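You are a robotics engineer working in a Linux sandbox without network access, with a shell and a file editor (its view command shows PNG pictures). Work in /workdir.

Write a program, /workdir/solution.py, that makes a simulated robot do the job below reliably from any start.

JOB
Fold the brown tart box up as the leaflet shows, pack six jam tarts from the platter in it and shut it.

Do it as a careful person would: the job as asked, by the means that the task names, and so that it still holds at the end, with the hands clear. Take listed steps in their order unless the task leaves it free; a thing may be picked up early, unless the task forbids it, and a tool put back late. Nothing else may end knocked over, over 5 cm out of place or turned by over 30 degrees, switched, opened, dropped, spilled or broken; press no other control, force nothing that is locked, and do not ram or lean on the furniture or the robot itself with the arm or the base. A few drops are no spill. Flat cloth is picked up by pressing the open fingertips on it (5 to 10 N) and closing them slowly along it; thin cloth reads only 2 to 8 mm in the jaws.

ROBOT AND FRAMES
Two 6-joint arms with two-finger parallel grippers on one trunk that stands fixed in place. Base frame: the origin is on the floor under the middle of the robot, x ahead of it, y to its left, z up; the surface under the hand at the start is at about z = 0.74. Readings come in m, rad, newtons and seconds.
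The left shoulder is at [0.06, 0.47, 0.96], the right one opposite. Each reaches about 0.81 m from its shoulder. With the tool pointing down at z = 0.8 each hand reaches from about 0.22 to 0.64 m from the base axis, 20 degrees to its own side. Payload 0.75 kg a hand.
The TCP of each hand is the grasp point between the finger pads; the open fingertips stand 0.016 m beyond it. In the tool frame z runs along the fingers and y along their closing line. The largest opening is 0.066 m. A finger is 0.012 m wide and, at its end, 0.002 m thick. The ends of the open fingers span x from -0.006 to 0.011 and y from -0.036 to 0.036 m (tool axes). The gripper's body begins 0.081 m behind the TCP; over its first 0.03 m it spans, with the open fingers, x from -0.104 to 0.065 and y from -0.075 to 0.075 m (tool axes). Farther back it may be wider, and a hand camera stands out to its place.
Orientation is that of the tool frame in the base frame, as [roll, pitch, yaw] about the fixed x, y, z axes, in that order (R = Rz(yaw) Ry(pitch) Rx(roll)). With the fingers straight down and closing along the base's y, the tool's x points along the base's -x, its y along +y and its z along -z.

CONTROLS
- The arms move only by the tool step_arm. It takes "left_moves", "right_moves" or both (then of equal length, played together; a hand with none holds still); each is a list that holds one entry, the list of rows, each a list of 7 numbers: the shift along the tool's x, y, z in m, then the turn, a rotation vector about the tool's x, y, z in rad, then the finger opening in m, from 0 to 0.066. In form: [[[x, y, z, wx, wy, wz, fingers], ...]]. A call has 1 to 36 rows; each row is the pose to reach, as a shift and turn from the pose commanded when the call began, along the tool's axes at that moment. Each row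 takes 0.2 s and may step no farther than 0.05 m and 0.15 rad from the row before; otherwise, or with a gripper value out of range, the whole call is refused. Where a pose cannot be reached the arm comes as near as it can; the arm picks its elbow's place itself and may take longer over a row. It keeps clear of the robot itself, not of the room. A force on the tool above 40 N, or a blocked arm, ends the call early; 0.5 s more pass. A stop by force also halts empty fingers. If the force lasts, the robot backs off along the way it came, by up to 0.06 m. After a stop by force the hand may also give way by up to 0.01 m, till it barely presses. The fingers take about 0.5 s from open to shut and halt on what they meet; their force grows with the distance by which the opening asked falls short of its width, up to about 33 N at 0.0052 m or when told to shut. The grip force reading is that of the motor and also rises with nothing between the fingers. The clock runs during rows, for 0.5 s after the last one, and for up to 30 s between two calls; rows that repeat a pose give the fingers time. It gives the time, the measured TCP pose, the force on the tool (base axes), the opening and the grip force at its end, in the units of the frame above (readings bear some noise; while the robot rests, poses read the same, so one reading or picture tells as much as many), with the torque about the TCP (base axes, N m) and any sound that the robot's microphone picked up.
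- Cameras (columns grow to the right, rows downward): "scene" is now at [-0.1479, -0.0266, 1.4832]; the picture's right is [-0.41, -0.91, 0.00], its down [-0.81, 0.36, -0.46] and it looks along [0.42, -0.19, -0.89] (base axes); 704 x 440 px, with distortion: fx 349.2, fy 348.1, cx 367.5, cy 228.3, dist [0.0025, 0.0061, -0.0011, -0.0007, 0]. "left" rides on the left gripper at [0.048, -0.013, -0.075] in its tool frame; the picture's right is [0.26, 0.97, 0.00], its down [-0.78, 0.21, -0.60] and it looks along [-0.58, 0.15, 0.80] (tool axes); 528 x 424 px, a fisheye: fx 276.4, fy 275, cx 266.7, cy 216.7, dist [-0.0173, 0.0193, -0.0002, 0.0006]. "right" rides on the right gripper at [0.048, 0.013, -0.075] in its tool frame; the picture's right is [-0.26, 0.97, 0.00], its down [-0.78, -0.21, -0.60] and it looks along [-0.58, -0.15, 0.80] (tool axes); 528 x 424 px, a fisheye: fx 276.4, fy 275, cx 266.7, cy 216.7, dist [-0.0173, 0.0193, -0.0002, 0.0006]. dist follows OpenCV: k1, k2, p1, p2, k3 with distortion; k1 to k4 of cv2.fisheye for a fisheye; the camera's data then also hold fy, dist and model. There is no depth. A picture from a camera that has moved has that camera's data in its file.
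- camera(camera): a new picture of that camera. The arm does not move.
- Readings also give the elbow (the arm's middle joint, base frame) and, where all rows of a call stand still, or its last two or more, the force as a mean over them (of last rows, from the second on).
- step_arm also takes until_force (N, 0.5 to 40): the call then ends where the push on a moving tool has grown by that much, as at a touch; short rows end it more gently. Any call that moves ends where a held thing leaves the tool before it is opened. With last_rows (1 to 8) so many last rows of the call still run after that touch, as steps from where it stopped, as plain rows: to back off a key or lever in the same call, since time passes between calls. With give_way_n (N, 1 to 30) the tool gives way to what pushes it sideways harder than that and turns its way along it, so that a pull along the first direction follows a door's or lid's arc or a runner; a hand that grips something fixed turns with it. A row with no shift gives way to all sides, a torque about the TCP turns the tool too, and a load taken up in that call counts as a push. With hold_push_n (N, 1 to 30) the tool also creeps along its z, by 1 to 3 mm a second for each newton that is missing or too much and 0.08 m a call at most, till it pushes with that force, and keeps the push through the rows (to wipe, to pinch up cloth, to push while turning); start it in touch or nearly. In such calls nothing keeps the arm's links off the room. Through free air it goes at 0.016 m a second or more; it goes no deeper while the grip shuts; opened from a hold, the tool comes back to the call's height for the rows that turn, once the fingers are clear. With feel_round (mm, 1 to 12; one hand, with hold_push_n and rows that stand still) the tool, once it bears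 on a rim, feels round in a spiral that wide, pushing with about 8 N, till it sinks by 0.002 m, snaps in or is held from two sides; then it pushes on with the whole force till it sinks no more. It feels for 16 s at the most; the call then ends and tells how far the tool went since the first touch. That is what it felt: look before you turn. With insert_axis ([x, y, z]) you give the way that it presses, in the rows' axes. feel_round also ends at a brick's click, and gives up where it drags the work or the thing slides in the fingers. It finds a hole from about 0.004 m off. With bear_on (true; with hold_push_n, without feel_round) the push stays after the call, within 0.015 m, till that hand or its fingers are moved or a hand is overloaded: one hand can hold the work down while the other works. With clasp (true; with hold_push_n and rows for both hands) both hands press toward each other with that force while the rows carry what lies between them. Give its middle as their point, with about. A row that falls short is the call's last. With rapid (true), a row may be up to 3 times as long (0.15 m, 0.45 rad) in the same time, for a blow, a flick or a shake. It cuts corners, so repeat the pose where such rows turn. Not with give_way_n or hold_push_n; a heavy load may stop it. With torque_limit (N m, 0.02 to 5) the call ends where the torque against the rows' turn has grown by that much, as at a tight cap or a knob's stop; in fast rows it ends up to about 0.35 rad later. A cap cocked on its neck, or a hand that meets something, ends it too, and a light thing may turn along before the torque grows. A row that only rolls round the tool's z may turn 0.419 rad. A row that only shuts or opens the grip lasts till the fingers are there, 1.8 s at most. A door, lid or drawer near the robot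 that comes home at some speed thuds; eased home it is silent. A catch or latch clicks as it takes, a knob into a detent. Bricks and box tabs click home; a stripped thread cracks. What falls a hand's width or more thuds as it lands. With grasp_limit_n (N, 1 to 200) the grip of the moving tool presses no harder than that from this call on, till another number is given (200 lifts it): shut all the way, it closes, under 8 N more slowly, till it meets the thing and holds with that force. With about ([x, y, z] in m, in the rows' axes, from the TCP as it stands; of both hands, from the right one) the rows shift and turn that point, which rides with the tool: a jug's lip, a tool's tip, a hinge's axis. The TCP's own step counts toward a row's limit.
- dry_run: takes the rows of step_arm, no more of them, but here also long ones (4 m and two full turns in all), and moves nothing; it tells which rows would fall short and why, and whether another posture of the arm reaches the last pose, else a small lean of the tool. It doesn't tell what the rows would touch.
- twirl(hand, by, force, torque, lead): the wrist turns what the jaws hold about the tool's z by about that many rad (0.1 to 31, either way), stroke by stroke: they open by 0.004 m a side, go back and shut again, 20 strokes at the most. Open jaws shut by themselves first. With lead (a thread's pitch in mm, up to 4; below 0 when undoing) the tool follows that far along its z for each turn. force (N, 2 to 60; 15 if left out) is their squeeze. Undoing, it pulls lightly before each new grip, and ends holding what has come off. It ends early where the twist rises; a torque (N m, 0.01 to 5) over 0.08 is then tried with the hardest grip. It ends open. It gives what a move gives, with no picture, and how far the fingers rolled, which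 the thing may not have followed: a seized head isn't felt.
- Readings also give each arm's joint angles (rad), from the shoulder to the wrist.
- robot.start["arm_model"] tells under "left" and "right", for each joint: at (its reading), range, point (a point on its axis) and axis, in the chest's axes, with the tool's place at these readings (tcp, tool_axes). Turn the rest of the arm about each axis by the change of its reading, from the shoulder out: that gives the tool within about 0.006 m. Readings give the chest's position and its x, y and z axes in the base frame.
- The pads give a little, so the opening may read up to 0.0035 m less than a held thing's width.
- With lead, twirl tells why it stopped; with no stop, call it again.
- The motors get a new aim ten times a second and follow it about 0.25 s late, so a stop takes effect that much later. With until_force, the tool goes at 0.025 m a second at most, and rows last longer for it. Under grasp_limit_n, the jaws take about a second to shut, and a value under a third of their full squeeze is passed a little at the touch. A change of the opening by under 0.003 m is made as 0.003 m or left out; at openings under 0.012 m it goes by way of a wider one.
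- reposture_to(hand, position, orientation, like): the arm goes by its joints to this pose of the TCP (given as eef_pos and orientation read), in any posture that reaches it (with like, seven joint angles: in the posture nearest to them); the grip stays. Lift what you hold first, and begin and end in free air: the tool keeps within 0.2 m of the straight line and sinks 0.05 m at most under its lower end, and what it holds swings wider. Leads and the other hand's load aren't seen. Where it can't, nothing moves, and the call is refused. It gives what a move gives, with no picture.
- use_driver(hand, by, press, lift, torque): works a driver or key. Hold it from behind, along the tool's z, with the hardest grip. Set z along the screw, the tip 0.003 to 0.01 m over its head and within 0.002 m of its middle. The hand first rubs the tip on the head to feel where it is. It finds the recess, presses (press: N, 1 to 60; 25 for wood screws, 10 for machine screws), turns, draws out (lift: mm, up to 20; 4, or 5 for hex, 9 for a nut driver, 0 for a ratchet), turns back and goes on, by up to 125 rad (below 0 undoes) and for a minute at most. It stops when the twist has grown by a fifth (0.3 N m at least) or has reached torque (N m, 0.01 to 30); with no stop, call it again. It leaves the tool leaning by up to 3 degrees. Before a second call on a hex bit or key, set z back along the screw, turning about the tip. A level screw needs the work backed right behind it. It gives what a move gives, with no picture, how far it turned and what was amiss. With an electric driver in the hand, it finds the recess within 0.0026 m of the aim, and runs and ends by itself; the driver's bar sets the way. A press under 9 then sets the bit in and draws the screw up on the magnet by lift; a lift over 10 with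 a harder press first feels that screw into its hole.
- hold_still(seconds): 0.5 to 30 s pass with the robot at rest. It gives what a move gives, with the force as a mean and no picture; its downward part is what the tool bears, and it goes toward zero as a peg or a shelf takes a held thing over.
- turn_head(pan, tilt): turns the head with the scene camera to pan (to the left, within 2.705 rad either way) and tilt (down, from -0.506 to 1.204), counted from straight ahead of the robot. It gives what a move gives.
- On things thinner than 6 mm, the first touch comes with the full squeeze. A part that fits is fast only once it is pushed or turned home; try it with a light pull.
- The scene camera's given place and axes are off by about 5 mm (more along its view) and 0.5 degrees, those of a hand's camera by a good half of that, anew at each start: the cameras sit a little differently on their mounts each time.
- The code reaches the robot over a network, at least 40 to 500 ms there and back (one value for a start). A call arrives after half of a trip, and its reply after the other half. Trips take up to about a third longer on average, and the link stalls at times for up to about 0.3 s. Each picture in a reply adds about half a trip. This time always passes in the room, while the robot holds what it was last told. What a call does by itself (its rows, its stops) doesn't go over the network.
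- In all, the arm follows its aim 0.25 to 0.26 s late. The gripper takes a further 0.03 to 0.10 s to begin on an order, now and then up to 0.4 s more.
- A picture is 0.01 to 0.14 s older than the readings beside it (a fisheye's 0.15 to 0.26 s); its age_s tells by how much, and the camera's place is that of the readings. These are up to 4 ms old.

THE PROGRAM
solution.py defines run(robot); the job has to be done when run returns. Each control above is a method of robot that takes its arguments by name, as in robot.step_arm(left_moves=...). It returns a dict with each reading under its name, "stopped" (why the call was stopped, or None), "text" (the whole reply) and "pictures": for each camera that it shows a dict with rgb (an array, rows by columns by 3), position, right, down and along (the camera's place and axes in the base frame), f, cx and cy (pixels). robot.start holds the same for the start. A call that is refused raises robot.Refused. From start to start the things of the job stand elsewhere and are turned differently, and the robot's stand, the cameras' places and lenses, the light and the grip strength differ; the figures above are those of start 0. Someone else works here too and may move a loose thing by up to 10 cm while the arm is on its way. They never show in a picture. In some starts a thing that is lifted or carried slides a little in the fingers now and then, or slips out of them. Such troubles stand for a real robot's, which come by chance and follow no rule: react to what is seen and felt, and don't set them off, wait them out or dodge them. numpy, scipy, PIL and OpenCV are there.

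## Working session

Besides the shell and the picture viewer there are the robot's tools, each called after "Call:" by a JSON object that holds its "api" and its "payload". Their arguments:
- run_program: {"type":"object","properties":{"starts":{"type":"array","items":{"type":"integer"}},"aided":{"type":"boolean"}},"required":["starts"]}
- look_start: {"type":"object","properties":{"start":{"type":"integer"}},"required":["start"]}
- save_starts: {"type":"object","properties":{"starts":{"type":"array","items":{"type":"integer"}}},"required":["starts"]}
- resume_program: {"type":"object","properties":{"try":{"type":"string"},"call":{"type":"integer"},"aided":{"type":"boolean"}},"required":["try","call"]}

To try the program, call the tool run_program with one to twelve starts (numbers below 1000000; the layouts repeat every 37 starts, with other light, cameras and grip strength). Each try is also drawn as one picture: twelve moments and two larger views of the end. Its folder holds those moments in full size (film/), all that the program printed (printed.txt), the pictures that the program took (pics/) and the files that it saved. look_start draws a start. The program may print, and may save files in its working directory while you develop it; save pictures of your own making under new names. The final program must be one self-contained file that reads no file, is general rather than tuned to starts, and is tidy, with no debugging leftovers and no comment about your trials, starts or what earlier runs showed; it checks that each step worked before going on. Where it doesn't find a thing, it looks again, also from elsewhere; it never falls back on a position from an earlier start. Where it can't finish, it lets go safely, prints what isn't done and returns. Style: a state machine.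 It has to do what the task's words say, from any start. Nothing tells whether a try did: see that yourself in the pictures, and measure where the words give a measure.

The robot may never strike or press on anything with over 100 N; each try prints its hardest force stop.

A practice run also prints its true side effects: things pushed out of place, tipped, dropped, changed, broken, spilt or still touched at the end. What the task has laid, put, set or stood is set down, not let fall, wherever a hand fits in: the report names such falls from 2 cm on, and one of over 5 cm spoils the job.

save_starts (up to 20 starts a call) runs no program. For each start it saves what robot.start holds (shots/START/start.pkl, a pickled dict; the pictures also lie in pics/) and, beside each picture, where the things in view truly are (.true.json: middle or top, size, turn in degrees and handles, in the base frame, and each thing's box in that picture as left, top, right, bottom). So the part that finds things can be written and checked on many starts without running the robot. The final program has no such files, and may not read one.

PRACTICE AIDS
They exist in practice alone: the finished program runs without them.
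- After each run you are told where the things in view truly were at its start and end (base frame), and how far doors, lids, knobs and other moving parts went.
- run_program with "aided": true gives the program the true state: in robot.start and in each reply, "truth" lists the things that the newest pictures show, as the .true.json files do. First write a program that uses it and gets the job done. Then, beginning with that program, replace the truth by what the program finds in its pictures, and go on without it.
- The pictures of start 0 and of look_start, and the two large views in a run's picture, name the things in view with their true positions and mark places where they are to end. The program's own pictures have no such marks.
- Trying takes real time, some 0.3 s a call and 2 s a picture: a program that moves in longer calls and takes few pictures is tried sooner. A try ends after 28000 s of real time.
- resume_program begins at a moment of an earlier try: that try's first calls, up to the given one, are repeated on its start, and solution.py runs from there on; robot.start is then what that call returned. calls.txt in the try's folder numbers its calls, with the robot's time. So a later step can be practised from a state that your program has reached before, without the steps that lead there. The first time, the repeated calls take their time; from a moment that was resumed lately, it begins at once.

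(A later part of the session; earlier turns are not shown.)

```bash
cd /workdir; cat src/a_geometry.py src/b_box.py
```

```text
import copy
import itertools

import cv2
import numpy as np
from scipy.linalg import block_diag
from scipy.spatial import cKDTree
from scipy.spatial.transform import Rotation

# ---------------------------------------------------------------- geometry

MM = 0.001
DEG = np.pi / 180
EX, EY, EZ = np.eye(3)
TABLE_Z = 0.74


def unit(v):
    v = np.asarray(v, float)
    return v / (np.linalg.norm(v, axis=-1, keepdims=True) + 1e-12)


def cross(a, b):
    a, b = np.asarray(a), np.asarray(b)
    return a[..., [1, 2, 0]] * b[..., [2, 0, 1]] - a[..., [2, 0, 1]] * b[..., [1, 2, 0]]


def rot(vector):
    return cv2.Rodrigues(np.asarray(vector, float))[0]


def rotvec(matrix):
    return Rotation.from_matrix(matrix).as_rotvec()


def rot_y(a):
    c, s = np.cos(a), np.sin(a)
    return np.array([[c, 0, s], [0, 1.0, 0], [-s, 0, c]])


def rot_z(a):
    c, s = np.cos(a), np.sin(a)
    return np.array([[c, -s, 0], [s, c, 0], [0, 0, 1.0]])


def wrap(angle, period=2 * np.pi):
    return (angle + period / 2) % period - period / 2


def tool_axes(along, closing):
    """Tool orientation with the fingers along one vector, closing along another."""
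    z = unit(along)
    y = unit(closing - z * (z @ closing))
    return np.column_stack([cross(y, z), y, z])


DOWN = tool_axes(-EZ, EY)

# ---------------------------------------------------------------- arm kinematics

HANDS = ("left", "right")
SIDE = {"left": 1.0, "right": -1.0}
OTHER = {"left": "right", "right": "left"}
JOINT_MIN = np.array([-3.05, -1.81, 0.30, -3.05, -1.83, -3.05])
JOINT_MAX = np.array([3.05, 1.22, 3.10, 3.05, 2.19, 3.05])
UPPER_ARM = np.array([0.0595, 0.0, 0.3])
FOREARM = 0.3
WRIST_TO_TCP = 0.1998


def shoulder(hand):
    return np.array([0.06, 0.47 * SIDE[hand], 0.96])


def chain(hand, q):
    """TCP position and axes, then a point on each joint's axis and that axis."""
    k, top = -SIDE[hand], shoulder(hand)
    r0 = rot_z(k * q[0])
    r2 = r0 @ rot_y(q[1] + q[2])
    elbow = top + r0 @ rot_y(q[1]) @ UPPER_ARM
    wrist = elbow + r2[:, 2] * FOREARM
    r3 = r2 @ rot_z(k * q[3])
    r5 = r3 @ rot_y(q[4]) @ rot_z(k * q[5])
    points = np.array([top, top, elbow, wrist, wrist, wrist])
    axes = np.array([k * EZ, r0[:, 1], r0[:, 1], k * r2[:, 2], r3[:, 1], k * r5[:, 2]])
    return wrist + r5[:, 2] * WRIST_TO_TCP, r5, points, axes


def forward(hand, q):
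    return chain(hand, q)[:2]


def inverse(hand, position, axes, like=None):
    """Joint angles for a pose, with the wrist posture nearest to `like`."""
    k = -SIDE[hand]
    w = position - axes[:, 2] * WRIST_TO_TCP - shoulder(hand)
    a, crank = np.linalg.norm(UPPER_ARM), np.arctan2(UPPER_ARM[0], UPPER_ARM[2])
    bend = np.arccos(np.clip((w @ w - a * a - FOREARM ** 2) / (2 * a * FOREARM), -1, 1))
    yaw = np.arctan2(w[1], w[0])
    q1 = (np.arctan2(np.hypot(w[0], w[1]), w[2]) - crank
          - np.arctan2(FOREARM * np.sin(bend), a + FOREARM * np.cos(bend)))
    q2 = bend + crank
    m = (rot_z(yaw) @ rot_y(q1 + q2)).T @ axes
    options = [np.array([k * yaw, q1, q2, k * np.arctan2(s * m[1, 2], s * m[0, 2]),
                         s * np.arccos(np.clip(m[2, 2], -1, 1)),
                         k * np.arctan2(s * m[2, 1], -s * m[2, 0])]) for s in (1, -1)]
    if like is None:
        return min(options, key=lambda q: abs(q[3]))
    return min((like + wrap(q - like) for q in options), key=lambda q: abs(q - like).sum())


def joint_margin(q):
    return min((q - JOINT_MIN).min(), (JOINT_MAX - q).min())


def gravity_torque(hand, q):
    """Rough torque of the links' weight about each joint."""
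    _, axes, points, joint_axes = chain(hand, q)
    masses = ((0.8, (points[1] + points[2]) / 2, 2), (0.9, 0.4 * points[2] + 0.6 * points[3], 3),
              (0.9, points[3] + 0.09 * axes[:, 2], 6))
    torque = np.zeros(6)
    for mass, centre, joints in masses:
        torque[:joints] += (cross(centre - points, -9.8 * mass * EZ) * joint_axes).sum(1)[:joints]
    return torque

# ---------------------------------------------------------------- the box
# Box frame: origin in the middle of the floor panel, halfway through the card;
# y points to the front wall, z up.  "Far" is the +x side, "near" the -x side.

HALF_CARD = 1.5 * MM
SIDE_X, EAR_Y, FRONT_Y, TOP_Y, INNER_Y = 96.5, 98.2, 101.7, 144.7, 151.5
BACK_Y, LID_Y, FLAP_Y, WING_X = -101.6, -145.0, -338.5, 91.8


class Hull:
    """The convex hull of an outline."""

    def __init__(self, outline):
        corners = cv2.convexHull(outline.astype(np.float32))[:, 0].astype(float)
        self.inward = unit(np.roll(corners, -1, 0) - corners)[:, ::-1] * [-1, 1]
        self.offset = (corners * self.inward).sum(1)

    def depth(self, points):
        """How far 2-D points lie within it."""
        return (points @ self.inward.T - self.offset).min(-1)


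class Panel:
    """A stiff piece of the blank.  The outline is in mm, as it lies flat."""

    def __init__(self, parent, pivot, axis, outline, creases):
        self.parent = parent
        self.pivot = np.array([*pivot, 0.0]) * MM
        self.axis = np.array([*axis, 0.0])
        self.outline = np.array(outline, float) * MM
        self.creases = creases          # sides of the outline that are not cut edges
        self.hull = Hull(self.outline)


def make_panels():
    def both(half):
        return half + [(-x, y) for x, y in reversed(half)]

    panels = {
        "floor": Panel(None, (0, 0), (1, 0), both([(SIDE_X, FRONT_Y), (SIDE_X, BACK_Y)]), (0, 1, 2, 3)),
        "front": Panel("floor", (0, FRONT_Y), (1, 0), both([(98.5, TOP_Y), (98.5, FRONT_Y)]), (1, 3)),
        "top": Panel("front", (0, TOP_Y), (1, 0), both([(94, INNER_Y), (94, TOP_Y)]), (1, 3)),
        "inner": Panel("top", (0, INNER_Y), (1, 0), both(
            [(37, 192.8), (39, 195.8), (67, 195.8), (69, 192.8), (91.3, 192.8), (94, INNER_Y)]), (5,)),
        "back": Panel("floor", (0, BACK_Y), (-1, 0), both([(SIDE_X, BACK_Y), (SIDE_X, LID_Y)]), (1, 3)),
        "lid": Panel("back", (0, LID_Y), (-1, 0), both([(WING_X, LID_Y), (WING_X, FLAP_Y)]), (0, 1, 2, 3)),
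        "flap": Panel("lid", (0, FLAP_Y), (-1, 0), both([(87.6, FLAP_Y), (75.6, -373.8)]), (3,)),
    }
    for name, s in (("far", 1), ("near", -1)):
        def half(parent, pivot, axis, outline, creases):
            return Panel(parent, (s * pivot[0], pivot[1]), axis, [(s * x, y) for x, y in outline], creases)

        side = name + " side"
        panels[side] = half("floor", (SIDE_X, 0), (0, -s), [
            (SIDE_X, EAR_Y), (140, EAR_Y), (140, -EAR_Y), (SIDE_X, -EAR_Y)], (0, 2, 3))
        panels[name + " front ear"] = half(side, (119, EAR_Y), (1, 0), [
            (100, EAR_Y), (100, 154.3), (128, 154.3), (138.1, 134.3), (138.1, EAR_Y)], (4,))
        panels[name + " back ear"] = half(side, (119, -EAR_Y), (-1, 0), [
            (100, -EAR_Y), (100, -149.6), (128, -149.6), (138.1, -129.4), (138.1, -EAR_Y)], (4,))
        panels[name + " wing"] = half("lid", (WING_X, -240), (0, -s), [
            (WING_X, -151), (102.4, -154.5), (111.9, -162.9), (127.3, -189), (127.3, -318.7),
            (WING_X, -333)], (5,))
    return panels


PANELS = make_panels()
NAMES = list(PANELS)
FOLDS = NAMES[1:]
SLOTS = [np.array([(s * 35, 92.8), (s * 71.5, 92.8), (s * 71.5, 97.2), (s * 35, 97.2)]) * MM for s in (1, -1)]


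def table_frame(place):
    """The origin and axes of a thing that lies on the table at (x, y, yaw)."""
    return np.array([place[0], place[1], TABLE_Z]), rot_z(place[2])


def panel_poses(frame, angles):
    """For each panel the (R, t) that takes its flat coordinates to the base frame; angles are in degrees."""
    poses = {"floor": (frame[1], frame[0] + HALF_CARD * EZ)}
    for name in FOLDS:
        panel = PANELS[name]
        r, t = poses[panel.parent]
        turn = rot(panel.axis * angles.get(name, 0.0) * DEG)
        poses[name] = (r @ turn, t + r @ (panel.pivot - turn @ panel.pivot))
    return poses


def carried_by(fold):
    """The panels that turn with a fold."""
    names = [fold]
    for name in FOLDS:
        names += [name] * (PANELS[name].parent in names)
    return names


def sample_edges():
    """Points along all edges: panel, edge number, fold (0 on a cut edge), flat position and outward normal."""
    rings = [(name, p.outline, p.creases, 1) for name, p in PANELS.items()]
    rings += [("floor", slot, (), -1) for slot in SLOTS]
    rows, edge = [], 0
    for name, outline, creases, sense in rings:
        following = np.roll(outline, -1, 0)
        sense *= np.sign((outline[:, 0] * following[:, 1] - outline[:, 1] * following[:, 0]).sum())
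        folds = [fold for fold in FOLDS if name in (fold, PANELS[fold].parent)]
        for i, (a, b) in enumerate(zip(outline, following)):
            length, middle = np.linalg.norm(b - a), np.r_[(a + b) / 2, 0]
            if length < 4.2 * MM:
                continue
            fold = min(folds, key=lambda f: abs(cross(PANELS[f].axis, middle - PANELS[f].pivot)[2]))
            normal = sense * unit(b - a)[::-1] * [1, -1]
            count = max(1, int(length / ((9 if i in creases else 5) * MM)))
            rows += [(NAMES.index(name), edge, NAMES.index(fold) * (i in creases),
                      *(a + (b - a) * (k + 0.5) / count), 0, *normal, 0) for k in range(count)]
            edge += 1
    rows = np.array(rows)
    return (*rows[:, :3].T.astype(int), rows[:, 3:6], rows[:, 6:9])


EDGE_PANEL, EDGE_NUMBER, EDGE_FOLD, EDGE_POINT, EDGE_NORMAL = sample_edges()


def first_hit(poses, eye, directions):
    """For rays from the eye, the distance to the nearest panel's face."""
    best = np.full(len(directions), np.inf)
    for name, (r, t) in poses.items():
        start, d = (eye - t) @ r, directions @ r
        reach = (np.sign(start[2]) * HALF_CARD - start[2]) / (d[:, 2] + 1e-12)
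        hit = (reach > 0) & (reach < best) & (PANELS[name].hull.depth(start[:2] + d[:, :2] * reach[:, None]) > 0)
        best[hit] = reach[hit]
    return best
```

```bash
cd /workdir; cat src/c_pictures.py src/d_things.py src/e_estimate.py
```

```text
# ---------------------------------------------------------------- pictures

def ramp(value, zero, one):
    return np.clip((value - zero) / (one - zero), 0, 1).astype(np.float32)


def read_map(layer, pixels):
    """A layer's values at pixels; zero outside the picture."""
    flat = np.clip(pixels.reshape(-1, 2), -9, 9999).astype(np.float32)
    flat = np.pad(flat, ((0, -len(flat) % 512 + 512), (0, 0))).reshape(-1, 512, 2)
    values = cv2.remap(layer, flat, None, cv2.INTER_LINEAR)
    return values.ravel()[:pixels.size // 2].reshape(pixels.shape[:-1])


def morph(layer, operation, size):
    return cv2.morphologyEx(layer.astype(np.float32), operation, np.ones((size, size), np.uint8))


class Picture:
    """One picture with its lens, and maps of what its colours stand for."""

    def __init__(self, camera, data, joints=None, tool=None):
        self.camera, self.joints = camera, joints
        self.focal = np.array([data["f"], data["fy"]])
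        self.centre = np.array([data["cx"], data["cy"]])
        self.dist = np.asarray(data["dist"], float)
        self.fisheye = data["model"] == "fisheye"
        self.eye = np.asarray(data["position"], float)
        u, _, vt = np.linalg.svd(np.column_stack([data["right"], data["down"], data["along"]]))
        self.axes = u @ vt
        if tool is None:
            self.mount = (self.eye, self.axes)
        else:
            self.mount = (tool[1].T @ (self.eye - tool[0]), tool[1].T @ self.axes)
        smooth = cv2.GaussianBlur(np.asarray(data["rgb"], np.float32), (0, 0), 0.7) + 6
        self.light = np.log(smooth[..., :2].mean(2))
        self.chroma = np.log(smooth[..., [0, 2]] / smooth[..., 1:2])
        self.inside = np.ones(self.light.shape, np.float32)

    def sort_colours(self, palette):
        """`warm` runs from the table's colour (0) to the card's (1); `blue` runs across that."""
        table, card = palette
        step = card - table
        self.warm = ((self.chroma - table) @ step / (step @ step)).astype(np.float32)
        self.blue = ((self.chroma - table) @ [-step[1], step[0]] / (step @ step)).astype(np.float32)
        warm, blue = cv2.medianBlur(self.warm, 3), cv2.medianBlur(self.blue, 3)
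        self.shade = self.light - np.percentile(self.light, 85)
        robot = (self.shade < -1.9) | ((self.shade < -0.7) & (warm < 0.62) & (blue > 0.3))
        self.clear = 1 - morph(morph(robot, cv2.MORPH_OPEN, 4), cv2.MORPH_DILATE, 4)
        self.card = ramp(self.warm, 0.1, 0.9) * ramp(blue, 0.45, 0.2) * ramp(warm, 1.75, 1.45)
        self.table = ramp(warm, 0.55, 0.3) * ramp(abs(blue), 0.4, 0.22)

    def project(self, points):
        c = (np.asarray(points, float) - self.eye) @ self.axes
        d = self.dist
        if self.fisheye:
            r = np.hypot(c[..., 0], c[..., 1]) + 1e-12
            angle = np.minimum(np.arctan2(r, c[..., 2]), 1.6)
            a2 = angle ** 2
            xy = c[..., :2] * (angle * (1 + a2 * (d[0] + a2 * (d[1] + a2 * (d[2] + a2 * d[3])))) / r)[..., None]
        else:
            x, y = np.moveaxis(np.clip(c[..., :2] / np.maximum(c[..., 2:], 1e-3), -2, 2), -1, 0)
            r2 = x * x + y * y
            k = 1 + r2 * (d[0] + r2 * (d[1] + r2 * d[4]))
            xy = np.stack([x * k + 2 * d[2] * x * y + d[3] * (r2 + 2 * x * x),
                           y * k + d[2] * (r2 + 2 * y * y) + 2 * d[3] * x * y], -1)
        return xy * self.focal + self.centre

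    def rays(self, pixels):
        if not len(pixels):
            return np.zeros((0, 3))
        matrix = np.array([[self.focal[0], 0, self.centre[0]], [0, self.focal[1], self.centre[1]], [0, 0, 1]])
        undistort = cv2.fisheye.undistortPoints if self.fisheye else cv2.undistortPoints
        flat = undistort(np.asarray(pixels, float).reshape(-1, 1, 2), matrix, self.dist).reshape(-1, 2)
        return unit(np.c_[flat, np.ones(len(flat))] @ self.axes.T)

    def colours_at(self, points):
        """The chroma at those of some points that are in the picture and not dark."""
        pixels = self.project(points).reshape(-1, 2)
        pixels = pixels[read_map(self.light, pixels) > np.percentile(self.light, 85) - 0.6]
        return np.column_stack([read_map(np.ascontiguousarray(self.chroma[..., k]), pixels) for k in (0, 1)])


class Plan:
    """A grid of points on a level plane, for maps of a picture as seen from straight above."""

    def __init__(self, low, high, step, z):
        self.step = step
        xs, ys = (np.arange(a, b, step) for a, b in zip(low, high))
        self.points = np.stack([*np.meshgrid(xs, ys, indexing="ij"), np.full((len(xs), len(ys)), z)], -1)

    def view(self, picture, layer):
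        return read_map(layer, picture.project(self.points))

    def match(self, evidence, outlines, yaws, border=0.02):
        """Where a flat shape has most evidence inside and least around it: score, place and turn."""
        size = int((max(np.linalg.norm(outline, axis=1).max() for outline in outlines) + border) / self.step) + 2
        best = (-np.inf, None, None)
        for yaw in yaws:
            shape = np.zeros((2 * size + 1, 2 * size + 1), np.uint8)
            for outline in outlines:
                corners = (outline @ rot_z(yaw)[:2, :2].T / self.step + size)[:, ::-1]
                cv2.fillPoly(shape, [np.round(corners * 8).astype(np.int32)], 1, shift=3)
            around = morph(shape, cv2.MORPH_DILATE, 2 * int(border / self.step) + 1) - shape
            pattern = (shape / shape.sum() - around / around.sum()).astype(np.float32) / 2
            score = cv2.filter2D(evidence.astype(np.float32), -1, pattern, borderType=cv2.BORDER_CONSTANT)
            index = np.unravel_index(score.argmax(), score.shape)
            if score[index] > best[0]:
                best = (float(score[index]), self.points[index][:2], yaw)
        return best
# ---------------------------------------------------------------- finding things

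BENCH = ((-0.05, -1.0), (1.0, 0.75))
PLATTER_HALF = np.array([0.085, 0.135])
PLATTER_HEIGHT, TART_HEIGHT, TART_RADIUS = 0.010, 0.021, 0.025
LEAFLET_SIZE, LEAFLET_LEAN = (0.42, 0.297), 18 * DEG


def bench_palette(picture):
    """The table's and the card's chroma, from a view of the whole bench."""
    colours = picture.colours_at(Plan((0.2, -0.65), (0.65, 0.4), 0.006, TABLE_Z).points)
    table = np.median(colours[colours[:, 0] < np.percentile(colours[:, 0], 25) + 0.08], axis=0)
    warmer = colours[(colours[:, 0] > table[0] + 0.15) & (colours[:, 1] < table[1] - 0.02)]
    return table, np.median(warmer, axis=0) if len(warmer) > 50 else table + [0.28, -0.09]


def find_blank(picture):
    """How well the flat blank is seen, its place and its turn."""
    plan = Plan(*BENCH, 0.004, TABLE_Z)
    evidence = plan.view(picture, (picture.card - picture.table) * picture.clear)
    return plan.match(evidence, [panel.outline for panel in PANELS.values()], np.arange(-180, 180, 3) * DEG)


def find_platter(picture):
    """How well the platter is seen, its place and its turn."""
    plan = Plan(*BENCH, 0.004, TABLE_Z + PLATTER_HEIGHT)
    wood = ramp(picture.warm, 0.5, 0.9) * np.maximum(1 - picture.card, ramp(picture.shade, -0.25, -0.5))
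    evidence = plan.view(picture, (wood - picture.table) * picture.clear)
    return plan.match(evidence, [PLATTER_HALF * [[1, 1], [1, -1], [-1, -1], [-1, 1]]], np.arange(-90, 90, 3) * DEG)


def find_tarts(picture, low, high, base):
    """Places of the tarts that stand at a height within a region, the plainest first: jam in a ring of crust."""
    plan = Plan(low, high, 0.001 if picture.fisheye else 0.002, base + TART_HEIGHT)
    clear = plan.view(picture, picture.clear)
    blue = np.clip(plan.view(picture, picture.blue), -0.7, 0.8)
    ticks = np.arange(-int(TART_RADIUS / plan.step), int(TART_RADIUS / plan.step) + 1) * plan.step
    radius, bearing = np.hypot(ticks, ticks[:, None]), np.arctan2(ticks, ticks[:, None])
    jam, crust = (radius > 0.010) & (radius < 0.017), (radius > 0.0195) & (radius < 0.024)

    def mean(layer, part):
        return cv2.filter2D(layer, -1, (part / part.sum()).astype(np.float32), borderType=cv2.BORDER_CONSTANT)

    sectors = [abs(wrap(bearing - k * np.pi / 4)) < np.pi / 6 for k in range(8)]
    contrast = np.sort([(mean(blue, jam & part) - mean(blue, crust & part)) * (mean(clear, (jam | crust) & part) > 0.9)
                        for part in sectors], axis=0)
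    score = contrast[1:6].mean(0) * (mean(plan.view(picture, picture.warm), jam | crust) > 0.9)
    found = []
    while score.max() > 0.22 and len(found) < 12:
        spot = plan.points[np.unravel_index(score.argmax(), score.shape)]
        apart = np.linalg.norm(plan.points - spot, axis=-1)
        weight = np.maximum(score - 0.6 * score.max(), 0) * (apart < 0.008)
        found.append((score.max(), np.r_[np.average(plan.points[..., :2], (0, 1), weight), base]))
        score[apart < 0.036] = 0
    return [spot for strength, spot in found if strength > 0.35 * found[0][0]]


def leaflet_axes(yaw):
    """Toward its back, along its foot and up its face."""
    return rot_z(yaw) @ rot_y(LEAFLET_LEAN)


def find_leaflet(picture):
    """How well the leaflet is seen, the middle of its foot and its turn."""
    paper = ramp(picture.blue, 0.1, 0.25) * ramp(picture.warm, 1.1, 0.85) * ramp(picture.shade, -0.6, -0.4)
    paper = morph(morph(paper, cv2.MORPH_OPEN, 3), cv2.MORPH_CLOSE, 13)
    evidence = ((2 * paper - 1) * picture.clear).astype(np.float32)
    (width, height), t = LEAFLET_SIZE, np.linspace(0.05, 0.95, 10)

    def frame(inset):
        left, right, bottom, top = inset - width / 2, width / 2 - inset, inset, height - inset
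        return np.array([(0, left + (right - left) * s, z) for s in t for z in (bottom, top)]
                        + [(0, y, bottom + (top - bottom) * s) for s in t for y in (left, right)])

    best = (0, np.array([0.62, -0.2]), 0)
    for reach, turn, count, inset in ((0.5, 45, 41, 0.025), (0.04, 8, 11, 0.014), (0.012, 3, 9, 0.008)):
        ticks = np.linspace(-reach, reach, count)
        feet = np.array([(*best[1] + (dx, dy), TABLE_Z) for dx in ticks[abs(ticks) < 0.3] for dy in ticks])
        options = []
        for yaw in best[2] + np.linspace(-turn, turn, min(count, 19)) * DEG:
            inner, outer = (read_map(evidence, picture.project(feet[:, None] + frame(d) @ leaflet_axes(yaw).T)).mean(1)
                            for d in (inset, -inset))
            k = (inner - outer).argmax()
            options.append(((inner[k] - outer[k]) / 2, feet[k, :2], yaw))
        best = max(options, key=lambda option: option[0])
    return best
# ---------------------------------------------------------------- the estimate

SCENE = slice(0, 6)
OFFSETS = {"left": slice(6, 12), "right": slice(20, 26)}
FLEX = {"left": slice(12, 14), "right": slice(26, 28)}
MOUNT = {"left": slice(14, 20), "right": slice(28, 34)}
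BOX = slice(34, 37)                         # x, y and yaw
ANGLE = {name: BOX.stop + i for i, name in enumerate(FOLDS)}
STATES = BOX.stop + len(FOLDS)
JITTER = np.array([0.5 * MM] * 3 + [0.15 * DEG] * 3)        # what the model misses of a hand camera's pose
# The outline of a finger's end as the hand's camera sees it: tool x and z, in the plane of its pad.
FINGER_BESIDE_CAMERA = np.array([(19.2, -11.5), (9.3, 16.2), (-1.0, 16.3), (-2.4, 2.8)]) * MM
FINGER_ACROSS = np.array([(14.6, -1.3), (9.3, 16.2), (-1.0, 16.3), (-3.7, 4.1)]) * MM


class Estimate:
    """A Kalman filter over the cameras' and joints' errors, the box's pose and its folds."""

    def __init__(self):
        self.x = np.zeros(STATES)
        spread = np.full(STATES, 0.3 * DEG)
        spread[SCENE] = [6 * MM] * 3 + [0.6 * DEG] * 3
        for hand in HANDS:
            spread[OFFSETS[hand]] = np.array([1.5, 1, 1, 4, 2, 2]) * DEG
            spread[FLEX[hand]] = 0.05 * DEG
            self.x[FLEX[hand]] = np.array([0.01, -0.12]) * DEG
            spread[MOUNT[hand]] = [2.5 * MM] * 3 + [0.3 * DEG] * 3
        self.cov = np.diag(spread ** 2)

    def joint_error(self, hand, q):
        error = self.x[OFFSETS[hand]].copy()
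        error[1:3] += self.x[FLEX[hand]] * gravity_torque(hand, q)[1:3]
        return error

    def true_joints(self, hand, reading):
        return reading + self.joint_error(hand, reading)

    def reading_for(self, hand, q):
        return q - self.joint_error(hand, q - self.x[OFFSETS[hand]])

    def place_camera(self, picture, jitter=np.zeros(6)):
        """Sets the picture's true pose; returns how its shift and turn follow the states."""
        follow = np.zeros((6, STATES))
        eye, axes = picture.mount
        if picture.camera == "scene":
            eye, axes = eye + self.x[SCENE][:3], rot(self.x[SCENE][3:]) @ axes
            follow[:, SCENE] = np.eye(6)
        else:
            hand = picture.camera
            tcp, tool, points, joint_axes = chain(hand, self.true_joints(hand, picture.joints))
            mount = self.x[MOUNT[hand]]
            eye, axes = tcp + tool @ (eye + mount[:3]), tool @ rot(mount[3:]) @ axes
            jacobian = np.r_[cross(joint_axes, eye - points).T, joint_axes.T]
            follow[:, OFFSETS[hand]] = jacobian
            follow[:, FLEX[hand]] = (jacobian * gravity_torque(hand, picture.joints))[:, 1:3]
            follow[:, MOUNT[hand]] = np.kron(np.eye(2), tool)
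        picture.eye, picture.axes = eye + jitter[:3], rot(jitter[3:]) @ axes
        return follow

    def fit_fingers(self, picture, width):
        """Learns how a hand's camera sits from where it sees the fingertips; returns how many it saw."""
        hand, mount = picture.camera, MOUNT[picture.camera]
        found = 0
        for side, outline in ((-SIDE[hand], FINGER_BESIDE_CAMERA), (SIDE[hand], FINGER_ACROSS)):
            corners = np.insert(outline, 1, side * width / 2, axis=1)

            def seen(error):
                picture.eye, picture.axes = picture.mount[0] + error[:3], rot(error[3:]) @ picture.mount[1]
                return picture.project(corners)

            pixels = seen(self.x[mount])
            along = np.linspace(0.1, 0.9, 9)[:, None]
            points = np.concatenate([a + (b - a) * along for a, b in zip(pixels, pixels[1:])])
            normals = np.repeat(unit(np.diff(pixels, axis=0))[:, ::-1] * [1, -1], len(along), axis=0)
            normals *= np.sign(((points - (pixels[0] + pixels[3]) / 2) * normals).sum(1))[:, None]
            shift, score = np.zeros(2), 0
            for reach, step, layer, most in ((28, 1, picture.light, 0.7), (1.5, 0.15, np.exp(picture.light), 255)):
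                grid = shift + np.array(list(itertools.product(np.arange(-reach, reach + step / 2, step), repeat=2)))
                spots = points + grid[:, None]
                scores = np.clip(read_map(layer, spots + step ** 0.2 * 1.4 * normals)
                                 - read_map(layer, spots - step ** 0.2 * 1.4 * normals), 0, most).mean(1)
                shift, score = grid[scores.argmax()], score or scores.max()
            if score < 0.55:
                continue
            jacobian = np.zeros((2, STATES))
            jacobian[:, mount] = np.column_stack([(seen(self.x[mount] + 1e-5 * e) - pixels)[1:3].mean(0) / 1e-5
                                                  for e in np.eye(6)])
            gain = self.cov @ jacobian.T @ np.linalg.inv(jacobian @ self.cov @ jacobian.T + 0.7 ** 2 * np.eye(2))
            self.x += gain @ shift
            self.cov -= gain @ jacobian @ self.cov
            found += 1
        self.place_camera(picture)
        return found

    @property
    def place(self):
        """The box's x, y and yaw."""
        return self.x[BOX].copy()

    @property
    def angles(self):
        """The folds in degrees."""
        return {name: self.x[ANGLE[name]] / DEG for name in FOLDS}

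    def doubt(self, fold):
        return np.sqrt(self.cov[ANGLE[fold], ANGLE[fold]]) / DEG

    def poses(self):
        return panel_poses(table_frame(self.place), self.angles)

    def forget(self, index, value, spread):
        self.x[index] = value
        self.cov[index, :] = self.cov[:, index] = 0
        self.cov[index, index] = spread ** 2

    def expect(self, fold, angle, spread):
        self.forget(ANGLE[fold], angle * DEG, spread * DEG)

    def put_box(self, place, spread):
        for k, value, s in zip(range(BOX.start, BOX.stop), place, (spread, spread, 4 * spread)):
            self.forget(k, value, s)

    def loosen_box(self, spread):
        self.cov[BOX, BOX] += np.diag([spread, spread, 4 * spread]) ** 2


# ---------------------------------------------------------------- fitting the box to pictures

class Sight:
    """The box's edges as one picture should show them."""

    def __init__(self, estimate, picture, panels=NAMES, jitter=np.zeros(6)):
        self.picture, self.follow = picture, estimate.place_camera(picture, jitter)
        self.poses, self.origin = estimate.poses(), table_frame(estimate.place)[0]
        bend = np.r_[np.pi, estimate.x[BOX.stop:]][EDGE_FOLD]
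        index = np.flatnonzero(np.isin(EDGE_PANEL, [NAMES.index(name) for name in panels]) & (bend > 25 * DEG))
        turn, shift = (np.array([self.poses[name][k] for name in NAMES])[EDGE_PANEL[index]] for k in (0, 1))
        middle = np.einsum("nij,nj->ni", turn, EDGE_POINT[index]) + shift
        outward = np.einsum("nij,nj->ni", turn, EDGE_NORMAL[index])
        side = np.sign(((picture.eye - middle) * turn[:, :, 2]).sum(1))[:, None]
        face, bend = turn[:, :, 2] * side, bend[index, None]
        valley = (EDGE_FOLD[index, None] > 0) & (side > 0)
        points = middle + HALF_CARD * (face - valley * np.tan(np.minimum(bend, 2.1) / 2) * outward)
        corner = np.where(valley, points, middle + HALF_CARD * (np.cos(bend) * face + np.sin(bend) * outward))
        distance = np.linalg.norm(points - picture.eye, axis=1)
        pixels = picture.project(points)
        along = picture.project(points + cross(outward, face) * MM) - pixels
        normal = unit(along)[:, ::-1] * [1, -1]
        scale = ((picture.project(points + outward * MM) - pixels) * normal).sum(1)
        normal *= np.sign(scale)[:, None]
        rim = np.clip(((picture.project(corner) - pixels) * normal).sum(1), 0, 14)
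        seen = (abs(scale) > 0.1 * picture.focal[0] * MM / distance) & (read_map(picture.inside, pixels) > 0.99)
        seen &= first_hit(self.poses, picture.eye, unit(points - picture.eye)) > distance - 2 * MM
        self.index, self.points, self.pixels, self.along, self.normal, self.rim, self.distance = (
            part[seen] for part in (index, points, pixels, along, normal, rim, distance))
        beyond = picture.rays(self.pixels + self.normal * (self.rim + 2.5)[:, None])
        self.outline = np.isinf(first_hit(self.poses, picture.eye, beyond))
        self.crease = EDGE_FOLD[self.index] > 0
        # Points that lie close together in the picture, or on one long edge, tell little more than one would.
        numbers = EDGE_NUMBER[self.index]
        self.weight = (np.minimum(1, np.linalg.norm(self.along, axis=1) * 1.5)
                       / np.sqrt(np.maximum(1, np.bincount(numbers)[numbers] / 8))
                       * np.where(self.crease & ~self.outline, 0.5, 1))

    def jacobian(self):
        """How far each point moves along its normal, in pixels, per state and per jitter of the camera."""
        slope = np.stack([((self.picture.project(self.points + 1e-5 * e) - self.pixels) * self.normal).sum(1) / 1e-5
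                          for e in np.eye(3)], 1)
        by_camera = -np.c_[slope, cross(self.points - self.picture.eye, slope)]
        jacobian = by_camera @ self.follow
        jacobian[:, BOX] = np.c_[slope[:, :2], cross(self.points - self.origin, slope)[:, 2]]
        for fold in FOLDS:
            (r, t), panel = self.poses[fold], PANELS[fold]
            rows = np.isin(EDGE_PANEL[self.index], [NAMES.index(name) for name in carried_by(fold)])
            jacobian[rows, ANGLE[fold]] = cross(self.points[rows] - t - r @ panel.pivot, slope[rows]) @ r @ panel.axis
        return jacobian, by_camera

    def evidence(self, offsets):
        """How much the picture speaks for (up to 1) or against each edge point at offsets along its normal."""
        picture, rim = self.picture, self.rim[:, None]

        def at(layer, outward):
            spots = self.pixels[:, None] + self.normal[:, None] * (offsets + outward)[..., None]
            return sum(read_map(layer, spots + self.along[:, None] * k) for k in (-2.2, 0, 2.2)) / 3

        inner, outer = at(picture.card, -2.0), at(picture.card, rim + 1.5)
        colour = np.minimum(at(picture.card, rim - 1.5), inner + 0.2) - outer
        light = (abs(at(picture.light, -1.2) - at(picture.light, np.minimum(1.2, rim / 2)))
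                 + abs(at(picture.light, np.maximum(rim - 1.2, rim / 2)) - at(picture.light, rim + 1.2))) / 0.35
        light = light / np.hypot(1, light / 1.2) * ramp(inner, 0.25, 0.6)
        strength = np.where(self.outline[:, None], 1.2 * colour + 0.25 * light,
                            np.maximum(0.8 * light * ramp(outer, 0.1, 0.5), 0.5 * colour))
        clear = np.minimum(at(picture.clear, -2.0), at(picture.clear, rim + 2)) > 0.9
        return (np.clip(strength, 0, 1.3) - 0.25 - 0.4 * at(picture.table, -3.0)) * clear


def spread_of(jacobian, cov):
    return np.sqrt(np.maximum(((jacobian @ cov) * jacobian).sum(1), 0))


class Fit:
    """Finds the box and its folds in pictures, near what is expected, and updates the estimate."""

    def __init__(self, estimate, pictures):
        self.estimate, self.pictures = estimate, pictures
        self.prior = estimate.x.copy(), estimate.cov.copy()
        self.doubt = estimate.cov.copy()        # how far off the estimate may still be
        self.search_pose()
        for fold in FOLDS:
            if self.doubt[ANGLE[fold], ANGLE[fold]] > (2.4 * DEG) ** 2:
                self.search_fold(fold)
        self.search_pose()
        self.refine()

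    def undo(self):
        self.estimate.x, self.estimate.cov = (part.copy() for part in self.prior)

    def search_pose(self, reach=70):
        """Tries a grid over the three ways in which the box as a whole may be farthest off."""
        sights = [Sight(self.estimate, picture) for picture in self.pictures]
        jacobian = np.vstack([sight.jacobian()[0] for sight in sights])
        weight = np.concatenate([sight.weight for sight in sights])
        if len(weight) < 12:
            return
        evidence = np.vstack([sight.evidence(np.arange(-reach, reach + 1.0)[None]) for sight in sights])
        values, vectors = np.linalg.eigh(self.doubt[:BOX.stop, :BOX.stop])
        root = np.pad(vectors * np.sqrt(np.maximum(values, 0)), ((0, len(FOLDS)), (0, 0)))
        ways = root @ np.linalg.svd(jacobian @ root * weight[:, None], full_matrices=False)[2][:3].T
        ticks = np.linspace(-3.6, 3.6, 19)
        self.doubt -= (1 - 0.25 ** 2) * ways @ ways.T
        blur = np.hypot(0.7, spread_of(jacobian, self.doubt))
        likely = np.zeros(evidence.shape, np.float32)
        for width in 2.0 ** np.arange(-0.5, 5, 0.5):
            rows = blur > width / 1.2
            if rows.any():
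                smooth = cv2.GaussianBlur(np.exp(2.5 * evidence[rows]), (2 * int(3 * width) + 1, 1), width)
                likely[rows] = np.log(smooth) * weight[rows, None]
        grid = np.array(list(itertools.product(ticks, repeat=3)))
        columns = np.clip(np.rint(jacobian @ ways @ grid.T) + reach, 0, 2 * reach).astype(int)
        score = np.take_along_axis(likely, columns, 1).sum(0) - 0.8 * (grid ** 2).sum(1)
        self.estimate.x += ways @ grid[score.argmax()]

    def search_fold(self, fold):
        """Tries one fold at angles around the expected one."""
        estimate, k = self.estimate, ANGLE[fold]
        expected, spread = estimate.x[k], np.sqrt(self.doubt[k, k])
        step = max(2 * DEG, spread / 4)
        self.doubt[k, :] = self.doubt[:, k] = 0
        self.doubt[k, k] = (0.4 * step) ** 2
        scores = {}
        for angle in np.arange(max(expected - 3.4 * spread, min(expected, 0) - 4 * DEG), expected + 3.5 * spread, step):
            estimate.x[k], scores[angle] = angle, -0.3 * ((angle - expected) / spread) ** 2
            for picture in self.pictures:
                sight = Sight(estimate, picture, carried_by(fold))
                blur = np.hypot(0.6, spread_of(sight.jacobian()[0], self.doubt))[:, None]
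                ticks = np.linspace(-2, 2, 11)
                likely = np.exp(2.5 * sight.evidence(blur * ticks)) @ unit(np.exp(-ticks ** 2 / 4)) ** 2
                scores[angle] += np.log(likely) @ sight.weight / 2.5
        estimate.x[k] = max(scores, key=scores.get)
        self.doubt[k, k] = (0.7 * step) ** 2

    def refine(self, rounds=6):
        """Gauss-Newton steps toward the nearest edges, in narrowing windows."""
        estimate, count = self.estimate, len(self.pictures)
        jitter = np.concatenate([JITTER * (0.3 if p.camera == "scene" else 1) for p in self.pictures])
        prior_x = np.r_[self.prior[0], 0 * jitter]
        prior_information = np.linalg.inv(block_diag(self.prior[1], np.diag(jitter ** 2)))
        x = np.r_[estimate.x, 0 * jitter]
        for k in range(rounds):
            self.sights, parts = [], []
            for i, picture in enumerate(self.pictures):
                sight = Sight(estimate, picture, jitter=x[STATES + 6 * i:][:6])
                jacobian, by_camera = sight.jacobian()
                window = np.clip(2.5 * spread_of(jacobian, self.doubt) * 0.6 ** k, 2.0 + 2.0 * 0.6 ** k, 30)
                ticks = np.linspace(-1, 1, int(np.clip(5 * window.max(initial=0), 21, 121)))
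                evidence = sight.evidence(ticks * window[:, None])
                best = (evidence - 0.2 * ticks ** 2).argmax(1)
                sight.strength = evidence[np.arange(len(best)), best] * (abs(ticks[best]) < 1)
                noise = np.hypot(0.5, 0.4 * MM * picture.focal[0] / sight.distance)
                parts.append((np.c_[jacobian, np.kron(np.eye(count)[i], by_camera)], ticks[best] * window, window,
                              ramp(sight.strength, 0.05, 0.4) * sight.weight ** 2 / 2 / noise ** 2))
                self.sights.append(sight)
            jacobian, miss, window, weight = (np.concatenate(part) for part in zip(*parts))
            step = np.zeros(len(x))
            for _ in range(4):
                robust = weight / (1 + ((miss - jacobian @ step) / (0.4 * window)) ** 2) ** 2
                information = prior_information + jacobian.T @ (jacobian * robust[:, None])
                step = np.linalg.solve(information, jacobian.T @ (robust * miss) + prior_information @ (prior_x - x))
            x += step
            estimate.x = x[:STATES].copy()
        cov = np.linalg.inv(information)[:STATES, :STATES]
        estimate.cov = (cov + cov.T) / 2

    def agreement(self, panels=NAMES):
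        """For each picture, the share of those panels' visible outline that it bears out; NaN if it shows too little."""
        shares = []
        for sight in self.sights:
            rows = sight.outline & (sight.strength != 0) & np.isin(np.take(NAMES, EDGE_PANEL[sight.index]), panels)
            shares.append((sight.strength[rows] > 0.15).mean() if rows.sum() > 10 else np.nan)
        return np.array(shares)


def search_box(estimate, picture, reach=0.15, turn=0.7):
    """Looks for the box, folded as it is, farther from where it was; returns the best place."""
    sight, place = Sight(estimate, picture), estimate.place
    edge = np.flatnonzero(sight.outline)[::2]
    evidence = ((picture.card - picture.table) * picture.clear).astype(np.float32)
    rays = [picture.rays(sight.pixels[edge] + sight.normal[edge] * offset) for offset in (-4, 5)]
    inner, outer = (picture.eye + ray * sight.distance[edge, None] - sight.origin for ray in rays)
    best = (-np.inf, place)
    for scale in (1, 0.15):
        ticks, centre = np.linspace(-reach, reach, 31 if scale == 1 else 13) * scale, best[1]
        origins = np.array([(centre[0] + dx, centre[1] + dy, TABLE_Z) for dx in ticks for dy in ticks])
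        for yaw in centre[2] + np.linspace(-turn, turn, 21 if scale == 1 else 9) * scale:
            scores = [read_map(evidence, picture.project(origins[:, None] + points @ rot_z(yaw - place[2]).T)).sum(1)
                      for points in (inner, outer)]
            k = (scores[0] - scores[1]).argmax()
            best = max(best, ((scores[0] - scores[1])[k], np.r_[origins[k, :2], yaw]), key=lambda option: option[0])
    return best[1]
```

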